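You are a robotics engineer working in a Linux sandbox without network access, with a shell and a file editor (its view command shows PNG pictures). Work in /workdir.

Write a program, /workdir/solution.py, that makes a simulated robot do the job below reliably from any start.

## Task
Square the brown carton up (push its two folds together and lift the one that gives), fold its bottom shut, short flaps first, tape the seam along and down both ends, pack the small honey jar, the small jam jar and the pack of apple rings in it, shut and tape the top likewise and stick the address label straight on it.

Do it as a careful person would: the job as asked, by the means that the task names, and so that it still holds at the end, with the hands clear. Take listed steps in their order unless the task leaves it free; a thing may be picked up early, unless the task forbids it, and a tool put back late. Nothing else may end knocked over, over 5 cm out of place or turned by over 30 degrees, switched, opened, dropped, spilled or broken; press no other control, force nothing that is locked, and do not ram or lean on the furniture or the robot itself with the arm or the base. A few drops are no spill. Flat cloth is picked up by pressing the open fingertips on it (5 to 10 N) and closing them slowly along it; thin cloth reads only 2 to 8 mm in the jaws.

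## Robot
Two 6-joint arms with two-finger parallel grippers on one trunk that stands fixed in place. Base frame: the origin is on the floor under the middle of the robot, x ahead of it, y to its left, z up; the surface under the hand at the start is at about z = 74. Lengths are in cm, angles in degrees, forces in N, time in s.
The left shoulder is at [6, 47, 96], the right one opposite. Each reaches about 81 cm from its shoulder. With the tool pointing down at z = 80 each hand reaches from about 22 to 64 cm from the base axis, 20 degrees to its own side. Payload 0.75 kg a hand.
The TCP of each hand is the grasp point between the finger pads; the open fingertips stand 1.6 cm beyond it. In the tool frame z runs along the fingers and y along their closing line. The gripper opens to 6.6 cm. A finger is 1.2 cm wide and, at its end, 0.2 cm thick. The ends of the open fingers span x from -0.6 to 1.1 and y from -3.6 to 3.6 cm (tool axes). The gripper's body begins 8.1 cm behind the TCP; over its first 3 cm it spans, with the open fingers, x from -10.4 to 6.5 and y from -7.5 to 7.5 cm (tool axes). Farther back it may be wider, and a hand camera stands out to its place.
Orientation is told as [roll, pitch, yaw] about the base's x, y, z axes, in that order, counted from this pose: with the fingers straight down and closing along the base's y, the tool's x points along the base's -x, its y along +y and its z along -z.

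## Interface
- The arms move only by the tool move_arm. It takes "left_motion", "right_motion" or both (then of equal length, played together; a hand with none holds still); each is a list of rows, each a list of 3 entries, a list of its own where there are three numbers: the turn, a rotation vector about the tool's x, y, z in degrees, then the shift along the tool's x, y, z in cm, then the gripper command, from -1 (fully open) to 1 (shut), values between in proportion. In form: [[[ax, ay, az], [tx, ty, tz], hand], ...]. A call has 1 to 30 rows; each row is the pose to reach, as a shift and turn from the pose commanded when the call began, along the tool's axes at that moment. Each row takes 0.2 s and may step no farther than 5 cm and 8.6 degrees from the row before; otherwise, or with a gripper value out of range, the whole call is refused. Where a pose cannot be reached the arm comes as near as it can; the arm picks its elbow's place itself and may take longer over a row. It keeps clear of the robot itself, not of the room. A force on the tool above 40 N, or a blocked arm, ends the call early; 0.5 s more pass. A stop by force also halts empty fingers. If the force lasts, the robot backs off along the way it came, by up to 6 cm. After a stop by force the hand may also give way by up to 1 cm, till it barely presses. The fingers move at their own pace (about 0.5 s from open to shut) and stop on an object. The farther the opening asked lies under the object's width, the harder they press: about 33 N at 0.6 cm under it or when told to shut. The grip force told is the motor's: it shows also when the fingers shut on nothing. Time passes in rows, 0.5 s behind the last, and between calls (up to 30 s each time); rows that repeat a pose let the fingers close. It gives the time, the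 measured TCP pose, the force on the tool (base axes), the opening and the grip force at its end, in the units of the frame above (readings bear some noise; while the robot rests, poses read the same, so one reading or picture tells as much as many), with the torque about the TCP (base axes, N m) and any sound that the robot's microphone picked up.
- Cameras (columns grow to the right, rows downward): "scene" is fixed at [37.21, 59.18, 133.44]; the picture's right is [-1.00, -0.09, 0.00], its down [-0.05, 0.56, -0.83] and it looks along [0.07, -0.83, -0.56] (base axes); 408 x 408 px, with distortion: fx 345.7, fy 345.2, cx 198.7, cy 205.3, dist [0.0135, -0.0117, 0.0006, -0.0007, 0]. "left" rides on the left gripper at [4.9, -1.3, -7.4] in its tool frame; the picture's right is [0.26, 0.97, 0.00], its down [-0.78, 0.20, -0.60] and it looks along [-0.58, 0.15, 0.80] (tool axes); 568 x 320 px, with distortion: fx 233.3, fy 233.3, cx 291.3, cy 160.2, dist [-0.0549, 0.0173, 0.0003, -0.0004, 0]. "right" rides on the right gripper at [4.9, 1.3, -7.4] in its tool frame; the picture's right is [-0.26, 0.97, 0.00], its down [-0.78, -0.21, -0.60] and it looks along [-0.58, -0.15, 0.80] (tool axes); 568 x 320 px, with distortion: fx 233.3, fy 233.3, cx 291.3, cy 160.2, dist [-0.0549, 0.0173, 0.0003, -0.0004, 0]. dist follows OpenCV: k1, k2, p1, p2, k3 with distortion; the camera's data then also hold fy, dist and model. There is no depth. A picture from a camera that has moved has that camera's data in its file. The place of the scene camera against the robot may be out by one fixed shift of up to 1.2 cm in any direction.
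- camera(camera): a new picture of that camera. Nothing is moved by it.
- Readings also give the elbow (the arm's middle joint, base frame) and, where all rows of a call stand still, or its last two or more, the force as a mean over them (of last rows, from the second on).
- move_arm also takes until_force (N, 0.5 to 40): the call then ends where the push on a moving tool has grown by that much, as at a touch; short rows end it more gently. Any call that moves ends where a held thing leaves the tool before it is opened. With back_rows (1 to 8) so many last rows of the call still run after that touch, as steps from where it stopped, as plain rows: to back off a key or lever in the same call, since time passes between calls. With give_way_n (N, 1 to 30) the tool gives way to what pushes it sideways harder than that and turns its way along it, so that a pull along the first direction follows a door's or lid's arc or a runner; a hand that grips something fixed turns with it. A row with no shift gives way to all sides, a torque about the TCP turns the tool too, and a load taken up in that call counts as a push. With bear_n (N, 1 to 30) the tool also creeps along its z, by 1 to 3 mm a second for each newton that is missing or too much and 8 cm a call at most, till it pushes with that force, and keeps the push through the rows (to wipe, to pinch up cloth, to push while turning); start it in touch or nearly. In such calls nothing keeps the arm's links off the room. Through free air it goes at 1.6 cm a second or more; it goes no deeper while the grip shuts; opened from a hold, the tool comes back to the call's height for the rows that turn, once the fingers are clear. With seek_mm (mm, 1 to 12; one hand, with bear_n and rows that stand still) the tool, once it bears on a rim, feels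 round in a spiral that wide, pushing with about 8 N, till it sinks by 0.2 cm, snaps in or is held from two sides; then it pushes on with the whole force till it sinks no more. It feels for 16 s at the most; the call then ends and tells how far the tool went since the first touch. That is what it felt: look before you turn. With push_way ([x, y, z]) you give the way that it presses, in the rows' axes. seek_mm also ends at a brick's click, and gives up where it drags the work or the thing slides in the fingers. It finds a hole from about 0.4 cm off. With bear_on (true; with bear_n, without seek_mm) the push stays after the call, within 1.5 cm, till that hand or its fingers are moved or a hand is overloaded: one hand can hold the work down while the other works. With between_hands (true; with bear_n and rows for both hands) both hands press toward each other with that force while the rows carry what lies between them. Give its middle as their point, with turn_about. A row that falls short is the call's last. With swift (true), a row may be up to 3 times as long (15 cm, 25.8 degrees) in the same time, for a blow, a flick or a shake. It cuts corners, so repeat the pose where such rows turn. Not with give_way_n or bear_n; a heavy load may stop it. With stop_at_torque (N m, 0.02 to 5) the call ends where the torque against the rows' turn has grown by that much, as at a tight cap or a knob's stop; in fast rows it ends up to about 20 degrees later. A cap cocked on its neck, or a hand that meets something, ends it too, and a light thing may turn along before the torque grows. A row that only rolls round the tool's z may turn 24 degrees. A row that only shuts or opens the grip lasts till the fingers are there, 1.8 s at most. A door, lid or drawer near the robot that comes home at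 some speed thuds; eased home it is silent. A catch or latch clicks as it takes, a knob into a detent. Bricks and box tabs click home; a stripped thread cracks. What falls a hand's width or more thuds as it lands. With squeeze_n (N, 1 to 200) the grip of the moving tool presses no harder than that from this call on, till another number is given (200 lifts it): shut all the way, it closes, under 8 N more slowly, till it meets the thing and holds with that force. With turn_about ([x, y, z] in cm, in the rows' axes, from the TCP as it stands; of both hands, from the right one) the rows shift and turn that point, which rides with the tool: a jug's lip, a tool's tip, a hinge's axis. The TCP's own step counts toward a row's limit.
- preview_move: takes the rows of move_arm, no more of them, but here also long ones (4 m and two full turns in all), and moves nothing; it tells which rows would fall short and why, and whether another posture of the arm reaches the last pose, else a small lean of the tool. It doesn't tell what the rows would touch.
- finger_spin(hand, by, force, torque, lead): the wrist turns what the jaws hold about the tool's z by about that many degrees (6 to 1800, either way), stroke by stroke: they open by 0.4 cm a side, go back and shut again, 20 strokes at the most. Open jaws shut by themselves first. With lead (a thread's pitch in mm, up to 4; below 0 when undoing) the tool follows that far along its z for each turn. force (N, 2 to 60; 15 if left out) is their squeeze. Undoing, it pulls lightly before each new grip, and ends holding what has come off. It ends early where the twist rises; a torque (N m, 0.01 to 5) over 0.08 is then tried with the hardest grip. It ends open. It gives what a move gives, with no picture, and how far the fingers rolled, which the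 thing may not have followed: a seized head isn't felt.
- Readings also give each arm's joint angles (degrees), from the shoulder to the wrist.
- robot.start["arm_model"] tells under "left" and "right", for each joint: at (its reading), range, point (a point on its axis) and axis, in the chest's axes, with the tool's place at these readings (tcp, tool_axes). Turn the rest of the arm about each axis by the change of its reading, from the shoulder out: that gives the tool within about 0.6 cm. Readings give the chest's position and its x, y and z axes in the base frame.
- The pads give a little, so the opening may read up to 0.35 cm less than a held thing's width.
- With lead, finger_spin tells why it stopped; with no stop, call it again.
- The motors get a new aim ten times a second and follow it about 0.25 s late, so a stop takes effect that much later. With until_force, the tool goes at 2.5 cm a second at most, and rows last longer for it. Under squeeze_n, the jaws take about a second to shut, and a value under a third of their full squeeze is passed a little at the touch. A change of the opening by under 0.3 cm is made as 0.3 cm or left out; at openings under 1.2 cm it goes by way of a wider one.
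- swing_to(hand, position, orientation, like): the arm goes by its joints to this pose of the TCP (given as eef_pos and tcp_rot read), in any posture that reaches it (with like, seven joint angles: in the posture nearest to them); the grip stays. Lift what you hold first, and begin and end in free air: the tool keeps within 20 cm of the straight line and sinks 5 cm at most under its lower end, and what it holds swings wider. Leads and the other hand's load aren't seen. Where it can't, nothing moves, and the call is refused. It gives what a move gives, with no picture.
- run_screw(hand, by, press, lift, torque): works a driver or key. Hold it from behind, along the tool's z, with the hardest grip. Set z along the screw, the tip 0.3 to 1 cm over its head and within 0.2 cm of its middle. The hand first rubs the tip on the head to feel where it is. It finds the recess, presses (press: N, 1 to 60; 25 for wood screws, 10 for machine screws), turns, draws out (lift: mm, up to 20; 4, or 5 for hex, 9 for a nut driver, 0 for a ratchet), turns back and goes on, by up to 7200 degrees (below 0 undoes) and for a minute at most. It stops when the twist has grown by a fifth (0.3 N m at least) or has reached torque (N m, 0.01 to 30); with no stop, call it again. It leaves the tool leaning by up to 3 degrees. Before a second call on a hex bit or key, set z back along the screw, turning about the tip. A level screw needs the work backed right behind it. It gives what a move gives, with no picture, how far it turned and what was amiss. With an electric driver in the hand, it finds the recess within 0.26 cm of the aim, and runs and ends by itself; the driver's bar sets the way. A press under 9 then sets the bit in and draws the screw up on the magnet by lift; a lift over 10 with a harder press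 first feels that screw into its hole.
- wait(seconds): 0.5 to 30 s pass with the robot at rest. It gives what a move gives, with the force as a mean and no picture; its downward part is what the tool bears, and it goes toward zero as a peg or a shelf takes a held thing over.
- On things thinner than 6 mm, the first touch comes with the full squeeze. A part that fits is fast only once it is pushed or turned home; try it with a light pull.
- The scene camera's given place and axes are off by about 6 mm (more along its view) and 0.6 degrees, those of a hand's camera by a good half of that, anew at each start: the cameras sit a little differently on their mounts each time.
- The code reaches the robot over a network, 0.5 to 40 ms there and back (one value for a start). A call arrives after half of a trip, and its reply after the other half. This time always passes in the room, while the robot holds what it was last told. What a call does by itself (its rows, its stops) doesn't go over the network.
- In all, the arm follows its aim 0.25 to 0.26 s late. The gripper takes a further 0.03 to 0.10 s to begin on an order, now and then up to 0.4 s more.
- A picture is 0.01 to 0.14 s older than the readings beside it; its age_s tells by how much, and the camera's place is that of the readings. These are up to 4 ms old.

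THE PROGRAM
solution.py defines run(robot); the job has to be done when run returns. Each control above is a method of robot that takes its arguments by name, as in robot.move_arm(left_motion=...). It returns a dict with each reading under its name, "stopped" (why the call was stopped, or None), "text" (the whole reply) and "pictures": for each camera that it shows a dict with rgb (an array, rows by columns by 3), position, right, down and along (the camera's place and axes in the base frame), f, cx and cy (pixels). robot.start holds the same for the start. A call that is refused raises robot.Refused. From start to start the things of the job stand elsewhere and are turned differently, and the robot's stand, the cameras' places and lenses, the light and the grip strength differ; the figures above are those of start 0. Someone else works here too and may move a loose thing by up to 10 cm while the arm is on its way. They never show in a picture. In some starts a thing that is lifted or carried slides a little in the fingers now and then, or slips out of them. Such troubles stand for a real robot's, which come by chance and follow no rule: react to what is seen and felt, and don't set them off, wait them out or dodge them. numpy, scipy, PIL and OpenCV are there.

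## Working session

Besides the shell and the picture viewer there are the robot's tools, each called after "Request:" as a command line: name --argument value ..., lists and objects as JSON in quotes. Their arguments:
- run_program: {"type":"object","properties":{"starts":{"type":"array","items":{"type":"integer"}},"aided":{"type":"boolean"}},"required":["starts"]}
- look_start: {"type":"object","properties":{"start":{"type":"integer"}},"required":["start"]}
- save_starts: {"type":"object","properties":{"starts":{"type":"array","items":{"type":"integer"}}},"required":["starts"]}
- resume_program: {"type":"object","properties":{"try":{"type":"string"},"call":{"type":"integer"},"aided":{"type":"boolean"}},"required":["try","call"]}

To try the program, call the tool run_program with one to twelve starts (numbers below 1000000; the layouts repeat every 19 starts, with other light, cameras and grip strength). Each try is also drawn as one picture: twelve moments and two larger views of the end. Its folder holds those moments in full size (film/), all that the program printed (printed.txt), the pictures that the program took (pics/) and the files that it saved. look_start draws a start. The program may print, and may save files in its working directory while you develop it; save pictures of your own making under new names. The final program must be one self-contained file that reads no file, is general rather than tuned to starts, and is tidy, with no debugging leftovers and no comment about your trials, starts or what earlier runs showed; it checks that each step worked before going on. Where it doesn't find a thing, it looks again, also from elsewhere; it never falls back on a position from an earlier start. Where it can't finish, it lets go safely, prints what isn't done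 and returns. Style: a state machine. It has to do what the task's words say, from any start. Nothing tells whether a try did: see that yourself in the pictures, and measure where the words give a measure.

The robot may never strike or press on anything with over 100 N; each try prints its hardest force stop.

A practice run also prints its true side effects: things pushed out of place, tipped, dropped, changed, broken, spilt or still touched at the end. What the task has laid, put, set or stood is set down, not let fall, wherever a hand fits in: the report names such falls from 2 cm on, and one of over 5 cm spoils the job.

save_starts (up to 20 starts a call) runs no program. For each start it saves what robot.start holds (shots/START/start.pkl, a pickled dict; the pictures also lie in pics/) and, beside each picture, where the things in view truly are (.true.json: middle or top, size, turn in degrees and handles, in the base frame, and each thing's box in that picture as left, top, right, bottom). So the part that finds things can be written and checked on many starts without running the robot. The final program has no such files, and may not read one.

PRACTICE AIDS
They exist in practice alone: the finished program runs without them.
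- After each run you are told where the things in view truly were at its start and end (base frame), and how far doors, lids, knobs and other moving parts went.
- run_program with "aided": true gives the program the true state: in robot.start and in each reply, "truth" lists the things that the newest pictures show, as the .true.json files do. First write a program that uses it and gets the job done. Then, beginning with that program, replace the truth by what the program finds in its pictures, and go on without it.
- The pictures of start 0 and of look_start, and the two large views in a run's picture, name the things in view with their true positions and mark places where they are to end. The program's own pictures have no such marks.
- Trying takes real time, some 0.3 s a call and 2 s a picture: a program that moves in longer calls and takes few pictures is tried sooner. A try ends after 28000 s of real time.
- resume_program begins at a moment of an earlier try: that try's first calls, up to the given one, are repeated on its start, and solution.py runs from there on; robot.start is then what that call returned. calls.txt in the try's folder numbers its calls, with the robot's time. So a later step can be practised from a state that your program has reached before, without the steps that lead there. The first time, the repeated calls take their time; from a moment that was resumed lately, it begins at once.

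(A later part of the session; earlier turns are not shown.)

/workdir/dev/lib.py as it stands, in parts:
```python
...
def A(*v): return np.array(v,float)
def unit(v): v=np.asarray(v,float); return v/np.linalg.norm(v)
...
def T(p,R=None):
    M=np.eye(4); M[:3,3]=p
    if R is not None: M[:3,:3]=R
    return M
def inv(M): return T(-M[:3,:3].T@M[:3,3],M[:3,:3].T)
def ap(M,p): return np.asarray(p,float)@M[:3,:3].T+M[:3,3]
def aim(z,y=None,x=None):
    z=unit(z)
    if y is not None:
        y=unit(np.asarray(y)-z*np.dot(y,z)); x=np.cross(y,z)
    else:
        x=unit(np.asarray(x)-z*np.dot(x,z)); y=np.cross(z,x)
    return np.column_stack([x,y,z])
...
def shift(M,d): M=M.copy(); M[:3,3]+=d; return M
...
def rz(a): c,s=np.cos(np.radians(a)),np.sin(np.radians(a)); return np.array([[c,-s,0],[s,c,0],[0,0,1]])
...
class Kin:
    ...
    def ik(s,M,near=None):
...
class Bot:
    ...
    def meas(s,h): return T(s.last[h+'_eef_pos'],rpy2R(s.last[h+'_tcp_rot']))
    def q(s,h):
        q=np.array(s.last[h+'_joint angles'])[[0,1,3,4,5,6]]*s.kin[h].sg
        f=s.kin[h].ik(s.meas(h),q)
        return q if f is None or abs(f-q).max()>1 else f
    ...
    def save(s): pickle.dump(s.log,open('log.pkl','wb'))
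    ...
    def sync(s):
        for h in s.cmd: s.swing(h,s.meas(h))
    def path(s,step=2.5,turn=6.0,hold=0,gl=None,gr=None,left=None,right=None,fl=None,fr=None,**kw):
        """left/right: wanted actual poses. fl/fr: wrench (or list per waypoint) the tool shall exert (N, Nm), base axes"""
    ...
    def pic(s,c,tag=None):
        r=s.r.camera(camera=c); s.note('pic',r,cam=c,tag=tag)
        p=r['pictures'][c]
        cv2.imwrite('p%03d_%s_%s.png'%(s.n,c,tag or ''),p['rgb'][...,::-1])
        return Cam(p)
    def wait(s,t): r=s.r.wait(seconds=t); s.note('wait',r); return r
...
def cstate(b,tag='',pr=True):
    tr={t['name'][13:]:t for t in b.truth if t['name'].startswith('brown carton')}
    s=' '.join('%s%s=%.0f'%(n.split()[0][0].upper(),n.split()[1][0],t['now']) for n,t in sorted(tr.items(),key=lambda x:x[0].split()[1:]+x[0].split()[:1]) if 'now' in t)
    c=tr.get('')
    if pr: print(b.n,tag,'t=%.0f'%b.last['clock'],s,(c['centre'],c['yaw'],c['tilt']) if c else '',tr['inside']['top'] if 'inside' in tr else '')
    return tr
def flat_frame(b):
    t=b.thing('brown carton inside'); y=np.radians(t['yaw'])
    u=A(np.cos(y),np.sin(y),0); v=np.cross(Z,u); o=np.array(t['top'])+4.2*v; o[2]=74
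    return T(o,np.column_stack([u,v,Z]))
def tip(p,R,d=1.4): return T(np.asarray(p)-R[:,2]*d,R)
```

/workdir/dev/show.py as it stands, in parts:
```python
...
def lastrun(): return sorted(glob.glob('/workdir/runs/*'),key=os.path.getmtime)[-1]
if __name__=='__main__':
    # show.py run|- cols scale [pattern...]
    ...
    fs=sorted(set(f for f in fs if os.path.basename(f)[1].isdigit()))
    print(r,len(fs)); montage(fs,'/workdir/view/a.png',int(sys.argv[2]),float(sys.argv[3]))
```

Request:
run_program --starts '[18]' --aided true

```text
start 18: the program crashed; ended at 143 s after 90 calls; force stops 0; side effects: parcel left is still touched; picture: runs/015_start18/film.png
truly, at the start (base frame, cm): brown carton middle [45.4, -8.2, 74.2], turned -89.0 degrees; small honey jar middle [47.6, 20.8, 78.2], turned -74.0 degrees; brown carton inside top [41.2, -8.2, 81.3], turned -89.0 degrees; small jam jar middle [40.6, 18.8, 78.2], turned -74.0 degrees; pack of apple rings middle [33.5, 16.8, 78.3], turned -74.0 degrees; address label middle [57.8, 16.5, 81.5], turned -90.0 degrees; brown carton left bottom flap middle [37.3, -5.2, 74.8], turned to 0.0 degrees (shut 90.0, open 0.0); brown carton front bottom flap middle [37.0, -8.3, 74.2], turned to 0.0 degrees (shut 90.0, open 0.0); brown carton back bottom flap middle [37.1, -22.2, 75.1], turned to 0.0 degrees (shut 90.0, open 0.0); brown carton left wall middle [45.3, -5.2, 74.8], turned to 2.0 degrees (shut 90.0, open 0.0); brown carton right bottom flap middle [37.5, -25.3, 74.4], turned to -0.0 degrees (shut 90.0, open 0.0); brown carton back wall middle [45.5, -22.2, 75.1], turned to 178.0 degrees (shut 90.0, open 0.0); farm goods board middle [40.6, 18.8, 74.4], turned -74.0 degrees;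 brown carton right wall middle [45.5, -25.2, 74.4], turned to 2.0 degrees (shut 90.0, open 0.0); brown carton left top flap middle [53.3, -5.1, 74.8], turned to 0.0 degrees (shut 90.0, open 0.0); brown carton front top flap middle [53.8, -8.1, 74.2], turned to 0.0 degrees (shut 90.0, open 0.0)
truly, at the end (base frame, cm): small honey jar middle [47.6, 20.8, 78.2], turned -74.0 degrees; brown carton inside top [37.8, -1.3, 81.3], turned -84.0 degrees; small jam jar middle [40.6, 18.8, 78.2], turned -74.0 degrees; pack of apple rings middle [33.5, 16.8, 78.3], turned -74.0 degrees; address label middle [57.8, 16.5, 81.5], turned -90.0 degrees; brown carton left wall middle [41.7, 2.1, 74.8], turned to 2.0 degrees (shut 90.0, open 0.0); brown carton left bottom flap middle [33.7, 1.3, 74.8], turned to -0.0 degrees (shut 90.0, open 0.0); brown carton left top flap middle [49.6, 3.0, 74.8], turned to -0.0 degrees (shut 90.0, open 0.0); brown carton front bottom flap middle [33.6, -1.7, 74.2], turned to 0.3 degrees (shut 90.0, open 0.0); brown carton front top flap middle [50.3, 0.0, 74.2], turned to 0.3 degrees (shut 90.0, open 0.0); red tape gun middle [47.4, -43.0, 76.9], turned -14.0 degrees; farm goods board middle [40.6, 18.8, 74.4], turned -74.0 degrees; brown carton right wall middle [43.7, -17.8, 74.4], turned to 2.0 degrees (shut 90.0, open 0.0); brown carton right top flap middle [51.6, -17.0, 74.4], turned to 0.1 degrees (shut 90.0, open 0.0); brown carton back wall middle [43.4, -14.8, 75.1], turned to 178.0 degrees (shut 90.0, open 0.0); brown carton back bottom flap middle [35.0, -15.6, 75.0], turned to 0.1 degrees (shut 90.0, open 0.0)
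truly, parts that move: brown carton left bottom flap turns from 90 (shut) to 0 (open) degrees: 0 at the start, 0 to 0 on the way, -0 at the end; brown carton front bottom flap turns from 90 (shut) to 0 (open) degrees: 0 at the start, 0 to 0.4 on the way, 0.3 at the end; brown carton back bottom flap turns from 90 (shut) to 0 (open) degrees: 0 at the start, 0 to 0.1 on the way, 0.1 at the end; brown carton left wall turns from 90 (shut) to 0 (open) degrees: 2 at the start, 2 to 5.3 on the way, 2 at the end; brown carton right bottom flap turns from 90 (shut) to 0 (open) degrees: -0 at the start, -0 to 0.4 on the way, 0.3 at the end; brown carton back wall turns from 90 (shut) to 0 (open) degrees: 178 at the start, 174.7 to 178 on the way, 178 at the end; brown carton right wall turns from 90 (shut) to 0 (open) degrees: 2 at the start, 2 to 5.3 on the way, 2 at the end; brown carton left top flap turns from 90 (shut) to 0 (open) degrees: 0 at the start, 0 to 0 on the way, -0 at the end
12 32 0.3 0.6 [(2.0, 0), (2.0, 0), (2.0, 0), (4.0, 0)] [1.2, 29.2, 0.2] [6.2, -30.9, -3.8]
rel (2.0, 0)
20 32 0.5 0.6 [(2.0, 0), (2.4, 0), (2.0, 0), (4.4, 1)] [-1.3, 30.5, 0.2] [7.6, -30.0, -5.2]
rel (2.0, 0)
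0 32 0.0 0.6 [(2.0, 0), (2.0, 0), (2.0, 0), (2.0, 0), (2.0, 2), (2.0, 4)] [2.1, 26.7, -1.9] [8.9, -30.0, -4.5]
rel (2.0, 0)
12 42 0.3 2.7 [(2.0, 0), (2.0, 0), (2.0, 0), (2.0, 0), (2.0, 0), (2.0, 0)] [1.8, -2.4, -4.4] [5.3, 1.5, -5.0]
rel (2.0, 0)
26 32 0.6 0.6 [(2.0, 0), (2.0, 1), (2.1, 1), (4.1, 1)] [-2.3, 30.0, -2.6] [10.1, -30.7, -5.6]
rel (2.0, 0)
26 12 0.6 0.3 [(2.0, 0), (2.0, 1), (2.0, 1), (3.0, 1), (5.3, 1)] [-1.8, 25.5, -2.2] [7.5, -26.1, -4.5]
rel (2.0, 0)
26 20 0.6 0.5 [(2.0, 0), (2.0, 0), (2.0, 0), (2.0, 0), (2.0, 0), (2.0, 0)] [0.2, 1.3, -1.8] [3.1, 0.2, -5.8]
Traceback (most recent call last):
  File "solution.py", line 5, in run
    try: main(b)
         ~~~~^^^
  File "solution.py", line 36, in main
    b.path(fl=0,fr=0); b.path(left=L(-11.5,zl+.3),right=R(25.5,zr+.3)); print('rel',ang(b))
                                                                                    ~~~^^^
  File "solution.py", line 10, in ang
    return round(a[0],1), t['']['tilt']
                          ~^^^^
KeyError: ''
```

```bash
cd /workdir
cat > solution.py <<'E'
import sys; sys.path.insert(0,'/workdir/dev')
from lib import *
def run(robot):
    b=Bot(robot)
    try: main(b)
    finally: b.save()
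def ang(b):
    t=cstate(b,pr=False)
    a=[t[k]['now'] for k in('left wall','right wall') if k in t]+[180-t[k]['now'] for k in('back wall',) if k in t]
    return round(a[0],1) if a else None, t['']['tilt'] if '' in t else None
def main(b):
    b.sync()
    C=flat_frame(b); u,v=C[:3,0],C[:3,1]
    def RL(a): return aim(-Z*np.cos(np.radians(a))+u*np.sin(np.radians(a)),x=-u)
    def RR(a): return aim(-Z*np.cos(np.radians(a))-u*np.sin(np.radians(a)),x=u)
    al,ar=20,25
    L=lambda x,z,a=al: tip(ap(C,[x,0,z]),RL(a),1.6); R=lambda x,z,a=ar: tip(ap(C,[x,0,z]),RR(a),1.6)
    b.path(left=[L(-11.5,5),L(-11.5,1.5)],right=[R(25.5,5),R(25.5,1.5)],gl=-.2,gr=-.2)
    b.path(left=L(-11.5,-.1),right=R(25.5,-.1),step=.6)
    zl=b.meas('left')[2,3]-L(0,0)[2,3]+.05; zr=b.meas('right')[2,3]-R(0,0)[2,3]+.05
    b.path(left=L(-10.6,zl),right=R(24.6,zr),step=.5)
    b.path(fl=u*33-Z*4,fr=-u*33,hold=1)
    for th,F in((5,33),(8,30),(12,25),(17,20),(24,15),(32,12),(40,10),(50,9),(60,8),(70,8),(80,8),(90,8),(100,8),(110,8)):
        c,s=np.cos(np.radians(th)),np.sin(np.radians(th))
        d=unit(u*(20+14*c)+Z*14*s)
        a=np.interp(th,[20,90,110],[20,50,62])
        r=b.path(left=L(-10.6+14*(1-c),.1+.6*np.sin(np.radians(a)),a),right=R(24.6,zr+14*s-.49,np.interp(th,[0,90],[25,10])),fl=d*F-Z*4,fr=-d*F,step=.5,hold=1)
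        print(th,F,ang(b),(inv(C)@b.meas('left')@T([0,0,1.6]))[:3,3],(inv(C)@b.meas('right')@T([0,0,1.6]))[:3,3],b.last['left_force'],b.last['right_force'])
        if th in(32,70,110): b.pic('scene');b.pic('left');b.pic('right')
    b.path(fl=0,fr=0); print(ang(b))
    b.path(left=shift(b.goal['left'],-u*3),right=shift(b.goal['right'],u*5+Z*3)); print(ang(b))
    b.path(left=shift(b.goal['left'],-u*3+Z*5),right=shift(b.goal['right'],u*5+Z*3)); print(ang(b))
    b.wait(5); print(ang(b)); b.pic('scene');b.pic('left');b.pic('right')
    b.wait(30); print(ang(b))
E
```

```text
(no output)
```

Request:
run_program --starts '[18]' --aided true

```text
start 18: the program crashed; ended at 33 s after 24 calls; force stops 1, the hardest at 40 N; side effects: parcel right is still touched; parcel back is still touched; parcel left is still touched; picture: runs/016_start18/film.png
truly, at the start (base frame, cm): brown carton middle [45.4, -8.2, 74.2], turned -89.0 degrees; small honey jar middle [47.6, 20.8, 78.2], turned -74.0 degrees; brown carton inside top [41.2, -8.2, 81.3], turned -89.0 degrees; small jam jar middle [40.6, 18.8, 78.2], turned -74.0 degrees; pack of apple rings middle [33.5, 16.8, 78.3], turned -74.0 degrees; address label middle [57.8, 16.5, 81.5], turned -90.0 degrees; brown carton left bottom flap middle [37.3, -5.2, 74.8], turned to 0.0 degrees (shut 90.0, open 0.0); brown carton front bottom flap middle [37.0, -8.3, 74.2], turned to 0.0 degrees (shut 90.0, open 0.0); brown carton back bottom flap middle [37.1, -22.2, 75.1], turned to 0.0 degrees (shut 90.0, open 0.0); brown carton left wall middle [45.3, -5.2, 74.8], turned to 2.0 degrees (shut 90.0, open 0.0); brown carton right bottom flap middle [37.5, -25.3, 74.4], turned to -0.0 degrees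 (shut 90.0, open 0.0); brown carton back wall middle [45.5, -22.2, 75.1], turned to 178.0 degrees (shut 90.0, open 0.0); farm goods board middle [40.6, 18.8, 74.4], turned -74.0 degrees; brown carton right wall middle [45.5, -25.2, 74.4], turned to 2.0 degrees (shut 90.0, open 0.0); brown carton left top flap middle [53.3, -5.1, 74.8], turned to 0.0 degrees (shut 90.0, open 0.0); brown carton front top flap middle [53.8, -8.1, 74.2], turned to 0.0 degrees (shut 90.0, open 0.0)
truly, at the end (base frame, cm): brown carton middle [45.1, -23.3, 75.1], turned -88.0 degrees; small honey jar middle [47.6, 20.8, 78.2], turned -74.0 degrees; small jam jar middle [40.6, 18.8, 78.2], turned -74.0 degrees; pack of apple rings middle [33.5, 16.8, 78.3], turned -74.0 degrees; address label middle [57.8, 16.5, 81.5], turned -90.0 degrees; brown carton left wall middle [44.5, -12.4, 83.1], turned to 100.8 degrees (shut 90.0, open 0.0); brown carton right wall middle [45.4, -32.7, 81.4], turned to 100.8 degrees (shut 90.0, open 0.0); brown carton left bottom flap middle [36.5, -12.8, 83.0], turned to 0.0 degrees (shut 90.0, open 0.0); brown carton left top flap middle [52.5, -12.1, 83.2], turned to 0.0 degrees (shut 90.0, open 0.0); brown carton back wall middle [44.8, -21.9, 89.4], turned to 79.2 degrees (shut 90.0, open 0.0); brown carton right top flap middle [53.4, -32.4, 81.5], turned to -0.0 degrees (shut 90.0, open 0.0); brown carton right bottom flap middle [37.4, -33.0, 81.3], turned to 0.1 degrees (shut 90.0, open 0.0); brown carton back top flap middle [53.2, -21.5, 89.5], turned to 0.0 degrees (shut 90.0, open 0.0); brown carton back bottom flap middle [36.4, -22.2, 89.3], turned to 0.0 degrees (shut 90.0, open 0.0); brown carton front bottom flap middle [36.7, -23.6, 75.0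], turned to 0.5 degrees (shut 90.0, open 0.0); brown carton front top flap middle [53.5, -22.9, 75.2], turned to -0.0 degrees (shut 90.0, open 0.0)
truly, parts that move: brown carton left bottom flap turns from 90 (shut) to 0 (open) degrees: 0 at the start, 0 to 0 on the way, 0 at the end; brown carton front bottom flap turns from 90 (shut) to 0 (open) degrees: 0 at the start, 0 to 0.5 on the way, 0.5 at the end; brown carton back bottom flap turns from 90 (shut) to 0 (open) degrees: 0 at the start, 0 to 0 on the way, 0 at the end; brown carton left wall turns from 90 (shut) to 0 (open) degrees: 2 at the start, 2 to 100.8 on the way, 100.8 at the end; brown carton right bottom flap turns from 90 (shut) to 0 (open) degrees: -0 at the start, -0 to 0.1 on the way, 0.1 at the end; brown carton back wall turns from 90 (shut) to 0 (open) degrees: 178 at the start, 79.2 to 178 on the way, 79.2 at the end; brown carton right wall turns from 90 (shut) to 0 (open) degrees: 2 at the start, 2 to 100.8 on the way, 100.8 at the end; brown carton left top flap turns from 90 (shut) to 0 (open) degrees: 0 at the start, 0 to 0 on the way, 0 at the end
   !! 6 move stopped in row 18 (left hand): the force on the tool passed its limit at 40 N (the readings are from after the stop); the commanded pose is now the me
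5 33 (8.1, 1) [-10.11   0.33   0.6 ] [24.62  0.72  2.34] [8.0, 23.2, -5.1] [1.5, -31.1, -2.9]
8 30 (11.2, 1) [-9.88  0.42  0.89] [24.79  0.37  2.85] [-9.7, 36.0, 1.3] [6.0, -26.8, -3.3]
12 25 (15.9, 2) [-9.82  0.38  0.98] [24.61  0.51  3.84] [-8.8, 32.9, 0.8] [-0.4, -24.1, -2.3]
17 20 (22.3, 2) [-9.66  0.38  1.14] [24.36  0.42  5.23] [-12.4, 30.3, 1.2] [-0.2, -18.0, -1.0]
24 15 (28.4, 2) [-9.16  0.17  0.95] [24.22  0.36  6.73] [-5.7, 19.1, 1.8] [0.3, -11.8, -1.5]
32 12 (37.6, 2) [-8.06  0.44  1.24] [24.27  0.37  8.48] [2.5, 8.4, 2.0] [-0.5, -10.3, -0.2]
40 10 (46.1, 3) [-6.87  0.59  1.54] [24.26  0.31  9.91] [0.0, 10.6, 2.2] [-0.9, -7.7, -0.9]
50 9 (57.7, 3) [-5.01  0.04  1.43] [23.97  0.26 11.84] [-9.3, 15.0, 3.2] [-0.1, -5.3, -0.7]
60 8 (67.9, 3) [-2.98 -0.16  1.55] [23.93  0.12 13.09] [-9.3, 13.7, 2.9] [-1.0, -3.5, -2.8]
70 8 (79.3, 4) [-0.56 -0.07  1.79] [23.92  0.06 13.98] [-5.2, 9.7, 2.0] [0.5, -2.3, -1.3]
80 8 (89.8, 4) [ 1.84 -0.15  1.81] [23.81 -0.09 14.48] [-11.3, 11.9, 3.5] [-0.8, -2.1, -4.2]
90 8 (100.8, 5) [ 4.32 -0.24  2.09] [23.83 -0.16 14.59] [-10.2, 13.9, 4.3] [-7.0, -4.5, 0.6]
Traceback (most recent call last):
  File "solution.py", line 5, in run
    try: main(b)
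         ~~~~^^^
  File "solution.py", line 27, in main
    r=b.path(left=L(-10.6+14*(1-c),.1+.6*np.sin(np.radians(a)),a),right=R(24.6,zr+14*s-.49,np.interp(th,[0,90],[25,10])),fl=d*F-Z*4,fr=-d*F,step=.5,hold=1)
  File "/workdir/dev/lib.py", line 148, in path
    if qn is None or k.margin(qn)<-15 or (qn<k.rng[:,0]).any() or (qn>k.rng[:,1]).any(): raise RuntimeError('unreachable %s %s %s'%(h,M[:3,3],qn))
                                                                                         ^^^^^^^^^^^^^^^^^^^^^^^^^^^^^^^^^^^^^^^^^^^^^^^^^^^^^^^^^
RuntimeError: unreachable left [ 45.45 -10.77  75.57] [-47.13  70.38  44.   -57.51  38.07  80.35]
```

```bash
cd /workdir && tail -4 runs/016_start18/calls.txt
cat > solution.py <<'E'
import sys; sys.path.insert(0,'/workdir/dev')
from lib import *
def run(robot):
    b=Bot(robot,('016',24))
    try: main(b)
    finally: b.save()
def ang(b):
    t=cstate(b,pr=False)
    a=[t[k]['now'] for k in('left wall','right wall') if k in t]+[180-t[k]['now'] for k in('back wall',) if k in t]
    return round(a[0],1) if a else None, t['']['tilt'] if '' in t else None
def main(b):
    u=-Y
    b.path(fl=0,fr=0); print(ang(b))
    for i in range(5):
        b.path(right=shift(b.goal['right'],u*2),step=1); print(ang(b))
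    b.path(left=shift(b.goal['left'],-u*3),right=shift(b.goal['right'],u*3+Z*3)); print(ang(b))
    b.path(left=shift(b.goal['left'],-u*3+Z*5),right=shift(b.goal['right'],Z*3)); print(ang(b))
    b.wait(5); print(ang(b)); b.pic('scene');b.pic('left');b.pic('right')
    b.wait(30); print(ang(b))
E
```

```text
21 29.1 s camera
22 29.1 s camera
23 30.9 s move_arm
24 32.6 s move_arm
```

Request:
resume_program --try "016_start18" --call 24 --aided true

```text
start 18: the program ran to its end; ended at 77 s after 13 calls; force stops 1, the hardest at 40 N; side effects: none; picture: runs/017_start18/film.png
truly, at the start (base frame, cm): brown carton middle [45.4, -8.2, 74.2], turned -89.0 degrees; small honey jar middle [47.6, 20.8, 78.2], turned -74.0 degrees; brown carton inside top [41.2, -8.2, 81.3], turned -89.0 degrees; small jam jar middle [40.6, 18.8, 78.2], turned -74.0 degrees; pack of apple rings middle [33.5, 16.8, 78.3], turned -74.0 degrees; address label middle [57.8, 16.5, 81.5], turned -90.0 degrees; brown carton left bottom flap middle [37.3, -5.2, 74.8], turned to 0.0 degrees (shut 90.0, open 0.0); brown carton front bottom flap middle [37.0, -8.3, 74.2], turned to 0.0 degrees (shut 90.0, open 0.0); brown carton back bottom flap middle [37.1, -22.2, 75.1], turned to 0.0 degrees (shut 90.0, open 0.0); brown carton left wall middle [45.3, -5.2, 74.8], turned to 2.0 degrees (shut 90.0, open 0.0); brown carton right bottom flap middle [37.5, -25.3, 74.4], turned to -0.0 degrees (shut 90.0, open 0.0); brown carton back wall middle [45.5, -22.2, 75.1], turned to 178.0 degrees (shut 90.0, open 0.0); farm goods board middle [40.6, 18.8, 74.4], turned -74.0 degrees; brown carton right wall middle [45.5, -25.2, 74.4], turned to 2.0 degrees (shut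 90.0, open 0.0); brown carton left top flap middle [53.3, -5.1, 74.8], turned to 0.0 degrees (shut 90.0, open 0.0); brown carton front top flap middle [53.8, -8.1, 74.2], turned to 0.0 degrees (shut 90.0, open 0.0)
truly, at the end (base frame, cm): brown carton middle [45.6, -22.8, 74.2], turned -87.0 degrees; small honey jar middle [47.6, 20.8, 78.2], turned -74.0 degrees; brown carton inside top [41.4, -23.0, 81.3], turned -87.0 degrees; small jam jar middle [40.6, 18.8, 78.2], turned -74.0 degrees; pack of apple rings middle [33.5, 16.8, 78.3], turned -74.0 degrees; address label middle [57.8, 16.5, 81.5], turned -90.0 degrees; brown carton left wall middle [45.4, -17.5, 79.5], turned to 45.6 degrees (shut 90.0, open 0.0); brown carton left top flap middle [53.3, -17.1, 79.5], turned to 0.0 degrees (shut 90.0, open 0.0); brown carton left bottom flap middle [37.4, -18.0, 79.5], turned to 0.0 degrees (shut 90.0, open 0.0); brown carton back wall middle [46.2, -32.5, 84.6], turned to 134.4 degrees (shut 90.0, open 0.0); brown carton right wall middle [46.4, -37.8, 79.2], turned to 45.6 degrees (shut 90.0, open 0.0); brown carton back bottom flap middle [37.8, -33.0, 84.6], turned to 0.0 degrees (shut 90.0, open 0.0); brown carton back top flap middle [54.5, -32.1, 84.6], turned to 0.0 degrees (shut 90.0, open 0.0); red tape gun middle [45.9, -43.3, 76.9], turned -16.0 degrees; brown carton right bottom flap middle [38.4, -38.2, 79.2], turned to 0.1 degrees (shut 90.0, open 0.0); brown carton front top flap middle [54.0, -22.3, 74.2], turned to 0.1 degrees (shut 90.0, open 0.0)
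truly, parts that move: brown carton left bottom flap turns from 90 (shut) to 0 (open) degrees: 0 at the start, 0 to 0 on the way, 0 at the end; brown carton front bottom flap turns from 90 (shut) to 0 (open) degrees: 0 at the start, 0 to 0.6 on the way, 0.6 at the end; brown carton back bottom flap turns from 90 (shut) to 0 (open) degrees: 0 at the start, 0 to 0 on the way, 0 at the end; brown carton left wall turns from 90 (shut) to 0 (open) degrees: 2 at the start, 2 to 100.8 on the way, 45.6 at the end; brown carton right bottom flap turns from 90 (shut) to 0 (open) degrees: -0 at the start, -0 to 0.1 on the way, 0.1 at the end; brown carton back wall turns from 90 (shut) to 0 (open) degrees: 178 at the start, 79.2 to 178 on the way, 134.4 at the end; brown carton right wall turns from 90 (shut) to 0 (open) degrees: 2 at the start, 2 to 100.8 on the way, 45.6 at the end; brown carton left top flap turns from 90 (shut) to 0 (open) degrees: 0 at the start, 0 to 0 on the way, 0 at the end
(91.3, 3)
(82.9, 2)
(73.3, 2)
(45.6, 0)
(45.6, 0)
(45.6, 0)
(45.6, 0)
(45.6, 0)
(45.6, 0)
(45.6, 0)
```

```bash
cd /workdir && cat > dev/layouts.py <<'E'
import sys,json,glob,pickle; sys.path.insert(0,'/workdir/dev')
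from lib import *
def truth(s):
    d={}
    for f in glob.glob('/workdir/shots/%d/**/*.true.json'%s,recursive=True):
        j=json.load(open(f)); j=j if isinstance(j,list) else j.get('things',j)
        for t in j: d[t['name']]=t
    return d
def poly(c,yaw,a,b):
    R=rz(yaw)[:2,:2]; return np.array([c[:2]+R@A(i*a/2,j*b/2) for i,j in((1,1),(1,-1),(-1,-1),(-1,1))])
if __name__=='__main__':
    ims=[]
    for s in range(19):
        d=truth(s); im=np.full((200,400,3),255,'uint8'); P=lambda p:np.int32(np.column_stack([(40-np.atleast_2d(p)[:,1])*3.6+20,(75-np.atleast_2d(p)[:,0])*3.6]))
        for y in range(-60,41,10): cv2.polylines(im,[P(A([20,y],[75,y]))],0,(225,225,225) if y else (150,150,150))
        for x in range(20,76,10): cv2.polylines(im,[P(A([x,-65],[x,45]))],0,(225,225,225))
        g=lambda n:d.get(n)
        c=g('brown carton'); 
        if c:
            o=np.array(c['centre']); u=rz(c['yaw'])[:,0]; cv2.polylines(im,[P(poly(o+7*u,c['yaw'],34,23.9))],1,(0,90,160),2)
        for n,col,sz in(('farm goods board',(200,0,0),(10,20)),('address label',(0,0,0),(6.4,9.6)),('red tape gun',(0,0,255),(30.7,12.5)),('pack of apple rings',(0,160,0),(8,4.5)),('small jam jar',(90,0,90),(5,5)),('small honey jar',(0,180,220),(5,5))):
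            t=g(n)
            if t: cv2.polylines(im,[P(poly(np.array(t['centre']),t['yaw'],*t['size'][:2]))],1,col,1)
        cv2.putText(im,str(s),(2,14),0,.5,(0,0,0)); ims.append(im)
    ims.append(ims[0]*0)
    cv2.imwrite('/workdir/view/a.png',np.vstack([np.hstack(ims[i:i+4]) for i in range(0,20,4)]))
    print(sorted(set(k for s in range(19) for k in truth(s))))
    print([s for s in range(19) if 'red tape gun' in truth(s)])
E
python3 dev/layouts.py
python3 - <<'E'
import sys; sys.path.insert(0,'/workdir/dev')
from lib import *
k=Kin('left')
for z in (75.6,84,92):
  print('z',z,' min lean (deg) of left tool, tip pointing away from shoulder; rows x=60..25, cols y=20..-30')
  for x in range(60,24,-7):
    row=[]
    for y in range(20,-31,-5):
        p=A(x,y,z); d=unit(A(x-6,y-47,0))
        for a in range(0,91,5):
            R=aim(-Z*np.cos(np.radians(a))+d*np.sin(np.radians(a)),x=-d-Z*1e-3 if a<89 else -Z); q=k.ik(T(p,R))
            if q is not None and q[1]<67 and q[2]>18: row.append('%3d'%a); break
        else: row.append('  -')
    print(x,' '.join(row))
E
```

```text
['address label', 'brown carton', 'brown carton back bottom flap', 'brown carton back top flap', 'brown carton back wall', 'brown carton front bottom flap', 'brown carton front top flap', 'brown carton inside', 'brown carton left bottom flap', 'brown carton left top flap', 'brown carton left wall', 'brown carton right bottom flap', 'brown carton right top flap', 'brown carton right wall', 'farm goods board', 'label feeder', 'pack of apple rings', 'red tape gun', 'small honey jar', 'small jam jar']
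[4, 5, 6, 8, 9, 10]
z 75.6  min lean (deg) of left tool, tip pointing away from shoulder; rows x=60..25, cols y=20..-30
60   5  15  20  30  50   -   -   -   -   -   -
53   0   0   5  15  25  40   -   -   -   -   -
46   0   0   0   0  10  20  40   -   -   -   -
39   0   0   0   0   0  10  25  40   -   -   -
32   0   0   0   0   0   0  15  30  50   -   -
25   0   0   0   0   0   0   5  20  40   -   -
z 84  min lean (deg) of left tool, tip pointing away from shoulder; rows x=60..25, cols y=20..-30
60   5  10  20  30  40  55   -   -   -   -   -
53   0   0   0  10  20  35  50   -   -   -   -
46   0   0   0   0  10  20  30  50   -   -   -
39   0   0   0   0   0   5  20  35  50   -   -
32   0   0   0   0   0   0  10  25  40   -   -
25   0   0   0   0   0   0   5  15  30  50   -
z 92  min lean (deg) of left tool, tip pointing away from shoulder; rows x=60..25, cols y=20..-30
60  10  15  20  30  40  50  75   -   -   -   -
53   0   0   5  15  25  35  50  65   -   -   -
46   0   0   0   0  10  25  35  50  70   -   -
39   0   0   0   0   0  10  25  35  50   -   -
32   0   0   0   0   0   0  15  25  40  60   -
25   0   0   0   0   0   0   5  20  35  50   -
```

View /workdir/view/a.png

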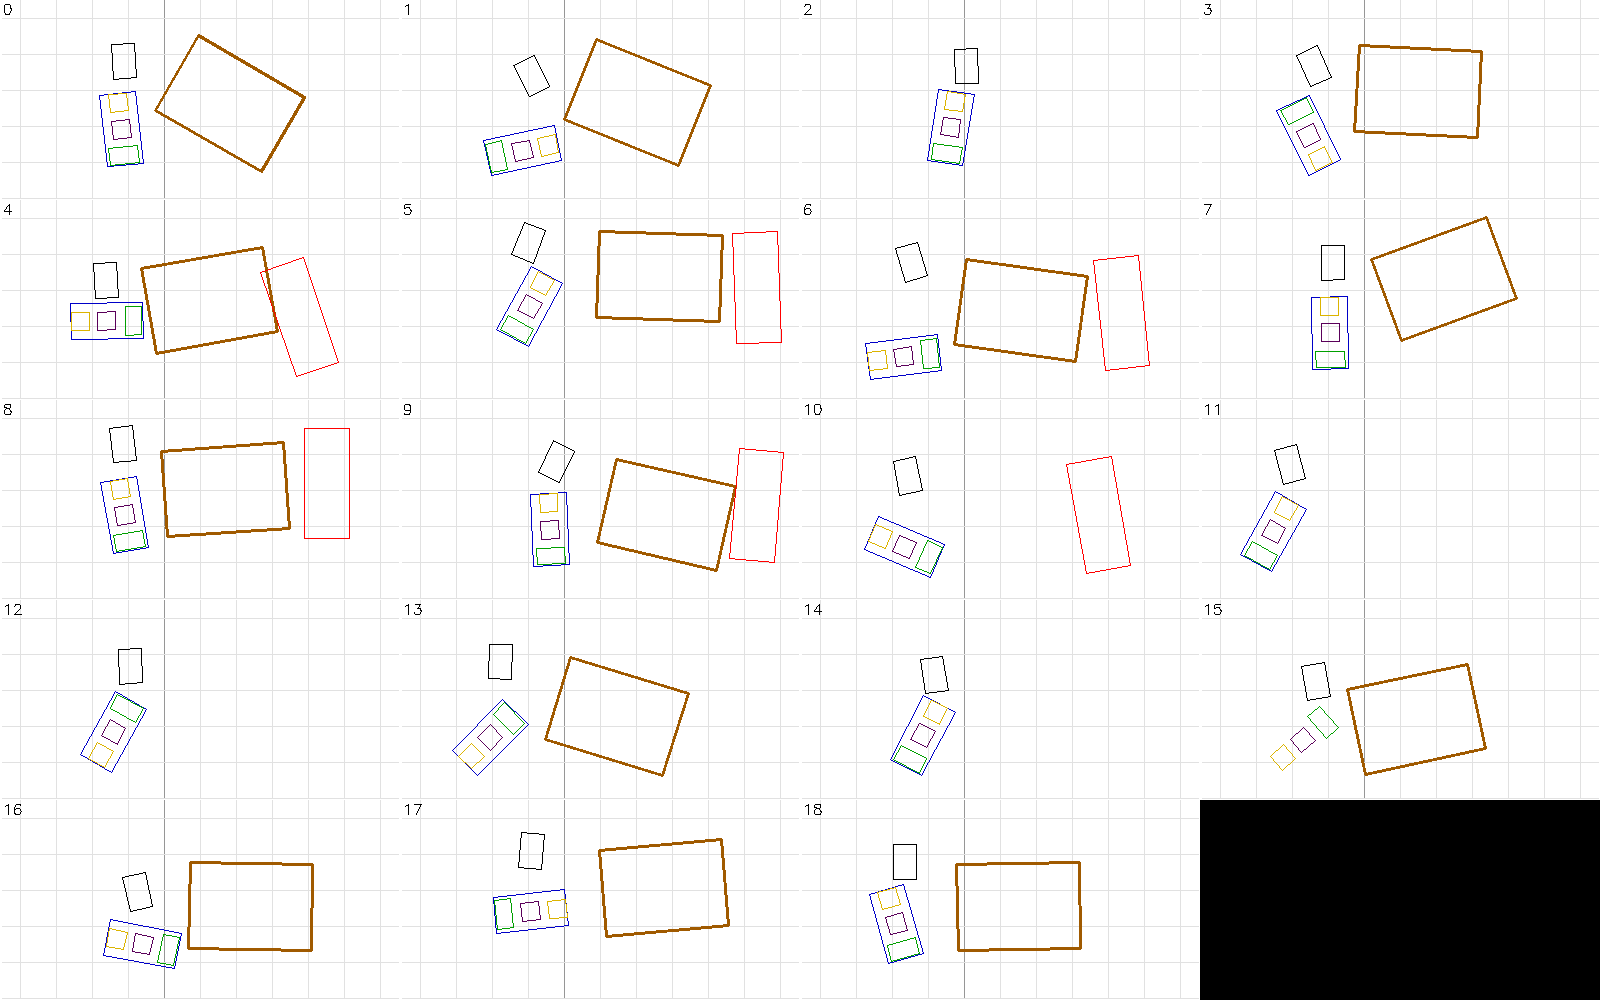

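```bash
cd /workdir
cat > solution.py <<'E'
import sys; sys.path.insert(0,'/workdir/dev')
from lib import *
def run(robot):
    b=Bot(robot)
    try: main(b)
    finally: b.save()
def ang(b):
    t=cstate(b,pr=False)
    a=[t[k]['now'] for k in('left wall','right wall') if k in t]+[180-t[k]['now'] for k in('back wall',) if k in t]
    return round(a[0],1) if a else None, t['']['tilt'] if '' in t else None
def main(b):
    b.sync()
    C=flat_frame(b); u,v=C[:3,0],C[:3,1]
    def RL(a): return aim(-Z*np.cos(np.radians(a))+u*np.sin(np.radians(a)),x=-u)
    def RR(a): return aim(-Z*np.cos(np.radians(a))-u*np.sin(np.radians(a)),x=u)
    al,ar=20,25
    L=lambda x,z,a=al: tip(ap(C,[x,0,z]),RL(a),1.6); R=lambda x,z,a=ar: tip(ap(C,[x,0,z]),RR(a),1.6)
    b.path(left=[L(-11.5,5),L(-11.5,1.5)],right=[R(25.5,5),R(25.5,1.5)],gl=-.2,gr=-.2)
    b.path(left=L(-11.5,-.1),right=R(25.5,-.1),step=.6)
    zl=b.meas('left')[2,3]-L(0,0)[2,3]+.05; zr=b.meas('right')[2,3]-R(0,0)[2,3]+.05
    b.path(left=L(-10.6,zl),right=R(24.6,zr),step=.5)
    b.path(fl=u*28-Z*4,fr=-u*28,hold=1)
    for th,F in((4,30),(8,26),(12,20),(17,15),(24,10),(32,7),(45,6),(60,5),(75,4),(85,4),(95,4),(105,4),(120,4),(135,4),(145,4)):
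        c,s=np.cos(np.radians(th)),np.sin(np.radians(th))
        a=np.interp(th,[20,90],[20,48]); sh=np.interp(th,[0,90],[0,8])
        Rr=RR(np.interp(th,[0,30,85],[25,20,-25])); d=np.interp(th,[0,30],[.7,1.6])
        P=ap(C,[sh+10+14*c+.35*s,0,.35+14*s+.3*s]); Mr=T(P-Rr@A(-.6-d*.36,0,1.6-d),Rr)
        if th<=85: r=b.path(left=L(-10.6+sh,.1+.6*np.sin(np.radians(a)),a),right=Mr,fl=u*F-Z*4,fr=-u*F-Z*np.interp(th,[30,85],[0,5]),step=.5,hold=1)
        else:
            if th==95:
                b.path(right=Mr,fr=-u*3-Z*8,step=.5); b.path(left=[shift(b.goal['left'],-u*4+Z*4),shift(b.goal['left'],-u*8+Z*22-v*8)],fl=0)
            b.path(right=Mr,fr=-u*2-Z*8,step=.5)
        print(th,F,ang(b),(inv(C)@b.meas('left')@T([0,0,1.6]))[:3,3],(inv(b.goal['right'])@b.meas('right'))[:3,3],b.last['right_force'])
        if th in(85,145): b.pic('scene');b.pic('left');b.pic('right')
    b.path(fr=0); print(ang(b))
    for i in range(4):
        b.path(right=shift(b.goal['right'],u*3+Z*3),step=1); print(ang(b))
    b.wait(5); print(ang(b)); b.pic('scene')
    b.wait(30); print(ang(b))
E
```

```text
(no output)
```

Request:
run_program --starts '[18]' --aided true

```text
start 18: the program ran to its end; ended at 88 s after 37 calls; force stops 2, the hardest at 40 N; side effects: none; picture: runs/018_start18/film.png
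truly, at the start (base frame, cm): brown carton middle [45.4, -8.2, 74.2], turned -89.0 degrees; small honey jar middle [47.6, 20.8, 78.2], turned -74.0 degrees; brown carton inside top [41.2, -8.2, 81.3], turned -89.0 degrees; small jam jar middle [40.6, 18.8, 78.2], turned -74.0 degrees; pack of apple rings middle [33.5, 16.8, 78.3], turned -74.0 degrees; address label middle [57.8, 16.5, 81.5], turned -90.0 degrees; brown carton left bottom flap middle [37.3, -5.2, 74.8], turned to 0.0 degrees (shut 90.0, open 0.0); brown carton front bottom flap middle [37.0, -8.3, 74.2], turned to 0.0 degrees (shut 90.0, open 0.0); brown carton back bottom flap middle [37.1, -22.2, 75.1], turned to 0.0 degrees (shut 90.0, open 0.0); brown carton left wall middle [45.3, -5.2, 74.8], turned to 2.0 degrees (shut 90.0, open 0.0); brown carton right bottom flap middle [37.5, -25.3, 74.4], turned to -0.0 degrees (shut 90.0, open 0.0); brown carton back wall middle [45.5, -22.2, 75.1], turned to 178.0 degrees (shut 90.0, open 0.0); farm goods board middle [40.6, 18.8, 74.4], turned -74.0 degrees; brown carton right wall middle [45.5, -25.2, 74.4], turned to 2.0 degrees (shut 90.0, open 0.0); brown carton left top flap middle [53.3, -5.1, 74.8], turned to 0.0 degrees (shut 90.0, open 0.0); brown carton front top flap middle [53.8, -8.1, 74.2], turned to 0.0 degrees (shut 90.0, open 0.0)
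truly, at the end (base frame, cm): brown carton inside top [41.8, -11.1, 81.3], turned -87.0 degrees; address label middle [57.8, 16.5, 81.5], turned -90.0 degrees; brown carton back wall middle [46.7, -24.9, 75.1], turned to 178.0 degrees (shut 90.0, open 0.0); brown carton right wall middle [46.9, -27.9, 74.4], turned to 2.0 degrees (shut 90.0, open 0.0); brown carton back bottom flap middle [38.4, -25.3, 75.1], turned to -0.0 degrees (shut 90.0, open 0.0); brown carton right bottom flap middle [38.9, -28.3, 74.4], turned to 0.4 degrees (shut 90.0, open 0.0); brown carton back top flap middle [55.1, -24.5, 75.1], turned to 0.0 degrees (shut 90.0, open 0.0); brown carton right top flap middle [54.9, -27.5, 74.4], turned to -0.0 degrees (shut 90.0, open 0.0); red tape gun middle [46.0, -43.1, 76.9], turned -15.0 degrees; brown carton left bottom flap middle [37.9, -8.3, 74.8], turned to -0.0 degrees (shut 90.0, open 0.0); brown carton left wall middle [45.9, -7.9, 74.8], turned to 2.0 degrees (shut 90.0, open 0.0); farm goods board middle [40.6, 18.8, 74.4], turned -74.0 degrees; brown carton front bottom flap middle [37.6, -11.3, 74.2], turned to 0.3 degrees (shut 90.0, open 0.0); brown carton front top flap middle [54.4, -10.5, 74.2], turned to 0.0 degrees (shut 90.0, open 0.0); brown carton left top flap middle [53.8, -7.5, 74.8], turned to 0.0 degrees (shut 90.0, open 0.0); label feeder middle [61.3, 16.5, 77.7], turned -90.0 degrees
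truly, parts that move: brown carton left bottom flap turns from 90 (shut) to 0 (open) degrees: 0 at the start, 0 to 0 on the way, -0 at the end; brown carton front bottom flap turns from 90 (shut) to 0 (open) degrees: 0 at the start, 0 to 0.5 on the way, 0.3 at the end; brown carton back bottom flap turns from 90 (shut) to 0 (open) degrees: 0 at the start, 0 to 0 on the way, -0 at the end; brown carton left wall turns from 90 (shut) to 0 (open) degrees: 2 at the start, 2 to 2 on the way, 2 at the end; brown carton right bottom flap turns from 90 (shut) to 0 (open) degrees: -0 at the start, -0 to 0.4 on the way, 0.4 at the end; brown carton back wall turns from 90 (shut) to 0 (open) degrees: 178 at the start, 178 to 178 on the way, 178 at the end; brown carton right wall turns from 90 (shut) to 0 (open) degrees: 2 at the start, 2 to 2 on the way, 2 at the end; brown carton left top flap turns from 90 (shut) to 0 (open) degrees: 0 at the start, 0 to 0 on the way, 0 at the end
   !! 6 move stopped in row 16 (left hand): the force on the tool passed its limit at 40 N (the readings are from after the stop); the commanded pose is now the me
   !! 7 move stopped in row 15 (left hand): the force on the tool passed its limit at 40 N (the readings are from after the stop); the commanded pose is now the me
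4 30 (2.0, 0) [-10.14   0.49   0.82] [0. 0. 0.] [-1.3, -0.6, 0.0]
8 26 (2.0, 0) [-5.94 -2.25  2.18] [-3.36  0.58  0.38] [6.1, 1.8, -5.2]
12 20 (2.0, 0) [-6.28 -1.75  2.27] [-2.51  0.47  0.3 ] [3.6, 0.9, -5.9]
17 15 (2.0, 0) [-6.68 -1.33  1.82] [-2.16  0.32  0.02] [5.2, 1.3, -5.4]
24 10 (2.0, 0) [-6.74 -0.69  1.55] [-1.71 -0.05 -0.25] [-0.8, 0.6, -5.6]
32 7 (2.0, 0) [-6.57 -0.42  1.46] [-1.2  -0.18 -0.27] [0.0, 0.1, -5.3]
45 6 (2.0, 0) [-5.78 -0.04  1.55] [-1.02 -0.14 -0.41] [0.5, 0.3, -5.2]
60 5 (2.0, 0) [-4.57 -0.07  1.69] [-0.84 -0.03 -0.75] [-8.6, -3.2, 0.2]
75 4 (2.0, 0) [-3.33  0.09  1.86] [-0.61  0.08 -0.56] [-7.5, -5.5, -0.4]
85 4 (2.0, 0) [-2.55  0.18  1.91] [-0.55  0.18 -0.47] [-7.7, -5.3, -0.7]
95 4 (2.0, 0) [-11.23  -8.09  23.56] [-0.4   0.11 -0.03] [4.4, 4.5, -1.2]
105 4 (2.0, 0) [-11.24  -8.13  23.55] [-0.54  0.31  0.04] [-7.8, -7.0, -0.9]
120 4 (2.0, 0) [-11.24  -8.19  23.58] [-0.42  0.32  0.12] [-8.4, -8.2, -0.7]
135 4 (2.0, 0) [-11.26  -8.22  23.59] [-0.46  0.2   0.26] [-8.7, -9.3, 0.8]
145 4 (2.0, 0) [-11.27  -8.25  23.61] [-0.46  0.33  0.17] [-9.4, -9.8, 0.8]
(2.0, None)
(2.0, None)
(2.0, None)
(2.0, None)
(2.0, None)
(2.0, None)
(2.0, None)
```

```bash
cd /workdir
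python3 - <<'E'
s=open('/workdir/solution.py').read()
s=s.replace("b.path(fl=u*28-Z*4,fr=-u*28,hold=1)","b.path(fl=u*19-Z*4,fr=-u*33,hold=1); print(b.last['left_force'],b.last['right_force'])")
s=s.replace("((4,30),(8,26),(12,20),(17,15),(24,10),(32,7)","((5,33),(8,30),(12,24),(17,17),(24,11),(32,8)")
s=s.replace("fl=u*F-Z*4,fr=-u*F-Z","fl=u*min(F,19)-Z*4,fr=-u*F-Z")
s=s.replace("        if th in(85,145)","        if th>=12 and (ang(b)[0] or 9)<4: return\n        if th in(85,145)")
open('/workdir/solution.py','w').write(s)
E
```

```text
(no output)
```

Request:
run_program --starts '[18]' --aided true

```text
start 18: the program ran to its end; ended at 86 s after 37 calls; force stops 1, the hardest at 40 N; side effects: none; picture: runs/019_start18/film.png
truly, at the start (base frame, cm): brown carton middle [45.4, -8.2, 74.2], turned -89.0 degrees; small honey jar middle [47.6, 20.8, 78.2], turned -74.0 degrees; brown carton inside top [41.2, -8.2, 81.3], turned -89.0 degrees; small jam jar middle [40.6, 18.8, 78.2], turned -74.0 degrees; pack of apple rings middle [33.5, 16.8, 78.3], turned -74.0 degrees; address label middle [57.8, 16.5, 81.5], turned -90.0 degrees; brown carton left bottom flap middle [37.3, -5.2, 74.8], turned to 0.0 degrees (shut 90.0, open 0.0); brown carton front bottom flap middle [37.0, -8.3, 74.2], turned to 0.0 degrees (shut 90.0, open 0.0); brown carton back bottom flap middle [37.1, -22.2, 75.1], turned to 0.0 degrees (shut 90.0, open 0.0); brown carton left wall middle [45.3, -5.2, 74.8], turned to 2.0 degrees (shut 90.0, open 0.0); brown carton right bottom flap middle [37.5, -25.3, 74.4], turned to -0.0 degrees (shut 90.0, open 0.0); brown carton back wall middle [45.5, -22.2, 75.1], turned to 178.0 degrees (shut 90.0, open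 0.0); farm goods board middle [40.6, 18.8, 74.4], turned -74.0 degrees; brown carton right wall middle [45.5, -25.2, 74.4], turned to 2.0 degrees (shut 90.0, open 0.0); brown carton left top flap middle [53.3, -5.1, 74.8], turned to 0.0 degrees (shut 90.0, open 0.0); brown carton front top flap middle [53.8, -8.1, 74.2], turned to 0.0 degrees (shut 90.0, open 0.0)
truly, at the end (base frame, cm): address label middle [57.8, 16.5, 81.5], turned -90.0 degrees; brown carton back wall middle [46.2, -18.3, 88.5], turned to 91.3 degrees (shut 90.0, open 0.0); brown carton back bottom flap middle [37.8, -18.4, 88.5], turned to 0.0 degrees (shut 90.0, open 0.0); brown carton right wall middle [46.3, -28.3, 81.4], turned to 88.7 degrees (shut 90.0, open 0.0); brown carton back top flap middle [54.6, -18.1, 88.5], turned to 0.0 degrees (shut 90.0, open 0.0); brown carton right bottom flap middle [38.3, -28.4, 81.3], turned to 0.0 degrees (shut 90.0, open 0.0); brown carton right top flap middle [54.3, -28.2, 81.3], turned to -0.0 degrees (shut 90.0, open 0.0); red tape gun middle [46.1, -43.1, 76.9], turned -15.0 degrees; brown carton front bottom flap middle [37.8, -18.1, 74.2], turned to 0.4 degrees (shut 90.0, open 0.0); brown carton front top flap middle [54.5, -17.8, 74.2], turned to 0.0 degrees (shut 90.0, open 0.0); farm goods board middle [40.6, 18.8, 74.4], turned -74.0 degrees; label feeder middle [61.3, 16.5, 77.7], turned -90.0 degrees
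truly, parts that move: brown carton left bottom flap turns from 90 (shut) to 0 (open) degrees: 0 at the start, 0 to 0 on the way, 0 at the end; brown carton front bottom flap turns from 90 (shut) to 0 (open) degrees: 0 at the start, 0 to 0.4 on the way, 0.4 at the end; brown carton back bottom flap turns from 90 (shut) to 0 (open) degrees: 0 at the start, 0 to 0 on the way, 0 at the end; brown carton left wall turns from 90 (shut) to 0 (open) degrees: 2 at the start, 2 to 135 on the way, 135 at the end; brown carton right bottom flap turns from 90 (shut) to 0 (open) degrees: -0 at the start, -0 to -0 on the way, 0 at the end; brown carton back wall turns from 90 (shut) to 0 (open) degrees: 178 at the start, 45 to 178 on the way, 91.3 at the end; brown carton right wall turns from 90 (shut) to 0 (open) degrees: 2 at the start, 2 to 135 on the way, 88.7 at the end; brown carton left top flap turns from 90 (shut) to 0 (open) degrees: 0 at the start, 0 to 0 on the way, 0 at the end
[4.5, 17.1, 4.6] [2.3, -28.0, -3.6]
   !! 7 move stopped in row 3 (left hand): the force on the tool passed its limit at 40 N (the readings are from after the stop); the commanded pose is now the mea
5 33 (2.1, 0) [-10.66   0.13   0.47] [0. 0. 0.] [0.0, -0.8, -0.5]
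8 30 (6.1, 0) [-10.33   0.41   0.46] [-0.83 -0.14 -0.47] [4.7, -22.6, -3.9]
12 24 (9.6, 0) [-9.95  0.5   0.55] [-0.76 -0.16 -0.42] [6.5, -18.6, -4.2]
17 17 (14.9, 0) [-9.23  0.23  0.53] [-0.6  -0.32 -0.72] [4.2, -15.5, -2.1]
24 11 (20.6, 0) [-8.5   0.21  0.5 ] [-0.35 -0.4  -0.77] [-0.7, -11.8, -3.0]
32 8 (27.6, 0) [-7.83  0.21  0.59] [-0.24 -0.45 -0.72] [0.7, -8.7, -2.8]
45 6 (40.0, 1) [-6.76  0.33  0.7 ] [-0.25 -0.28 -0.55] [0.5, -4.8, -3.7]
60 5 (55.5, 1) [-5.47  0.35  0.84] [-0.4  -0.07 -0.72] [-8.6, -6.1, 0.9]
75 4 (70.6, 2) [-4.14  0.46  1.01] [-0.26  0.06 -0.51] [-4.9, -6.0, 1.6]
85 4 (81.1, 2) [-3.16  0.59  1.07] [-0.18  0.11 -0.53] [-8.1, -7.5, 2.6]
95 4 (86.4, 0) [-11.13  -8.03  23.51] [ 0.12  0.01 -0.59] [0.3, 1.9, 16.4]
105 4 (97.9, 0) [-11.18  -8.08  23.52] [-0.05  0.13 -1.05] [-6.5, -5.1, 13.1]
120 4 (114.8, 0) [-11.21  -8.12  23.53] [-0.33  0.22 -1.59] [-5.5, -0.9, 14.8]
135 4 (135.0, 0) [-11.22  -8.17  23.51] [ 0.38  0.   -0.72] [-9.1, -12.6, 12.0]
145 4 (135.0, 0) [-11.23  -8.2   23.52] [ 1.42 -0.68 -2.35] [-12.2, -17.6, 27.2]
(135.0, 0)
(131.7, 0)
(109.9, 0)
(88.8, 0)
(88.7, 0)
(88.7, 0)
(88.7, None)
```

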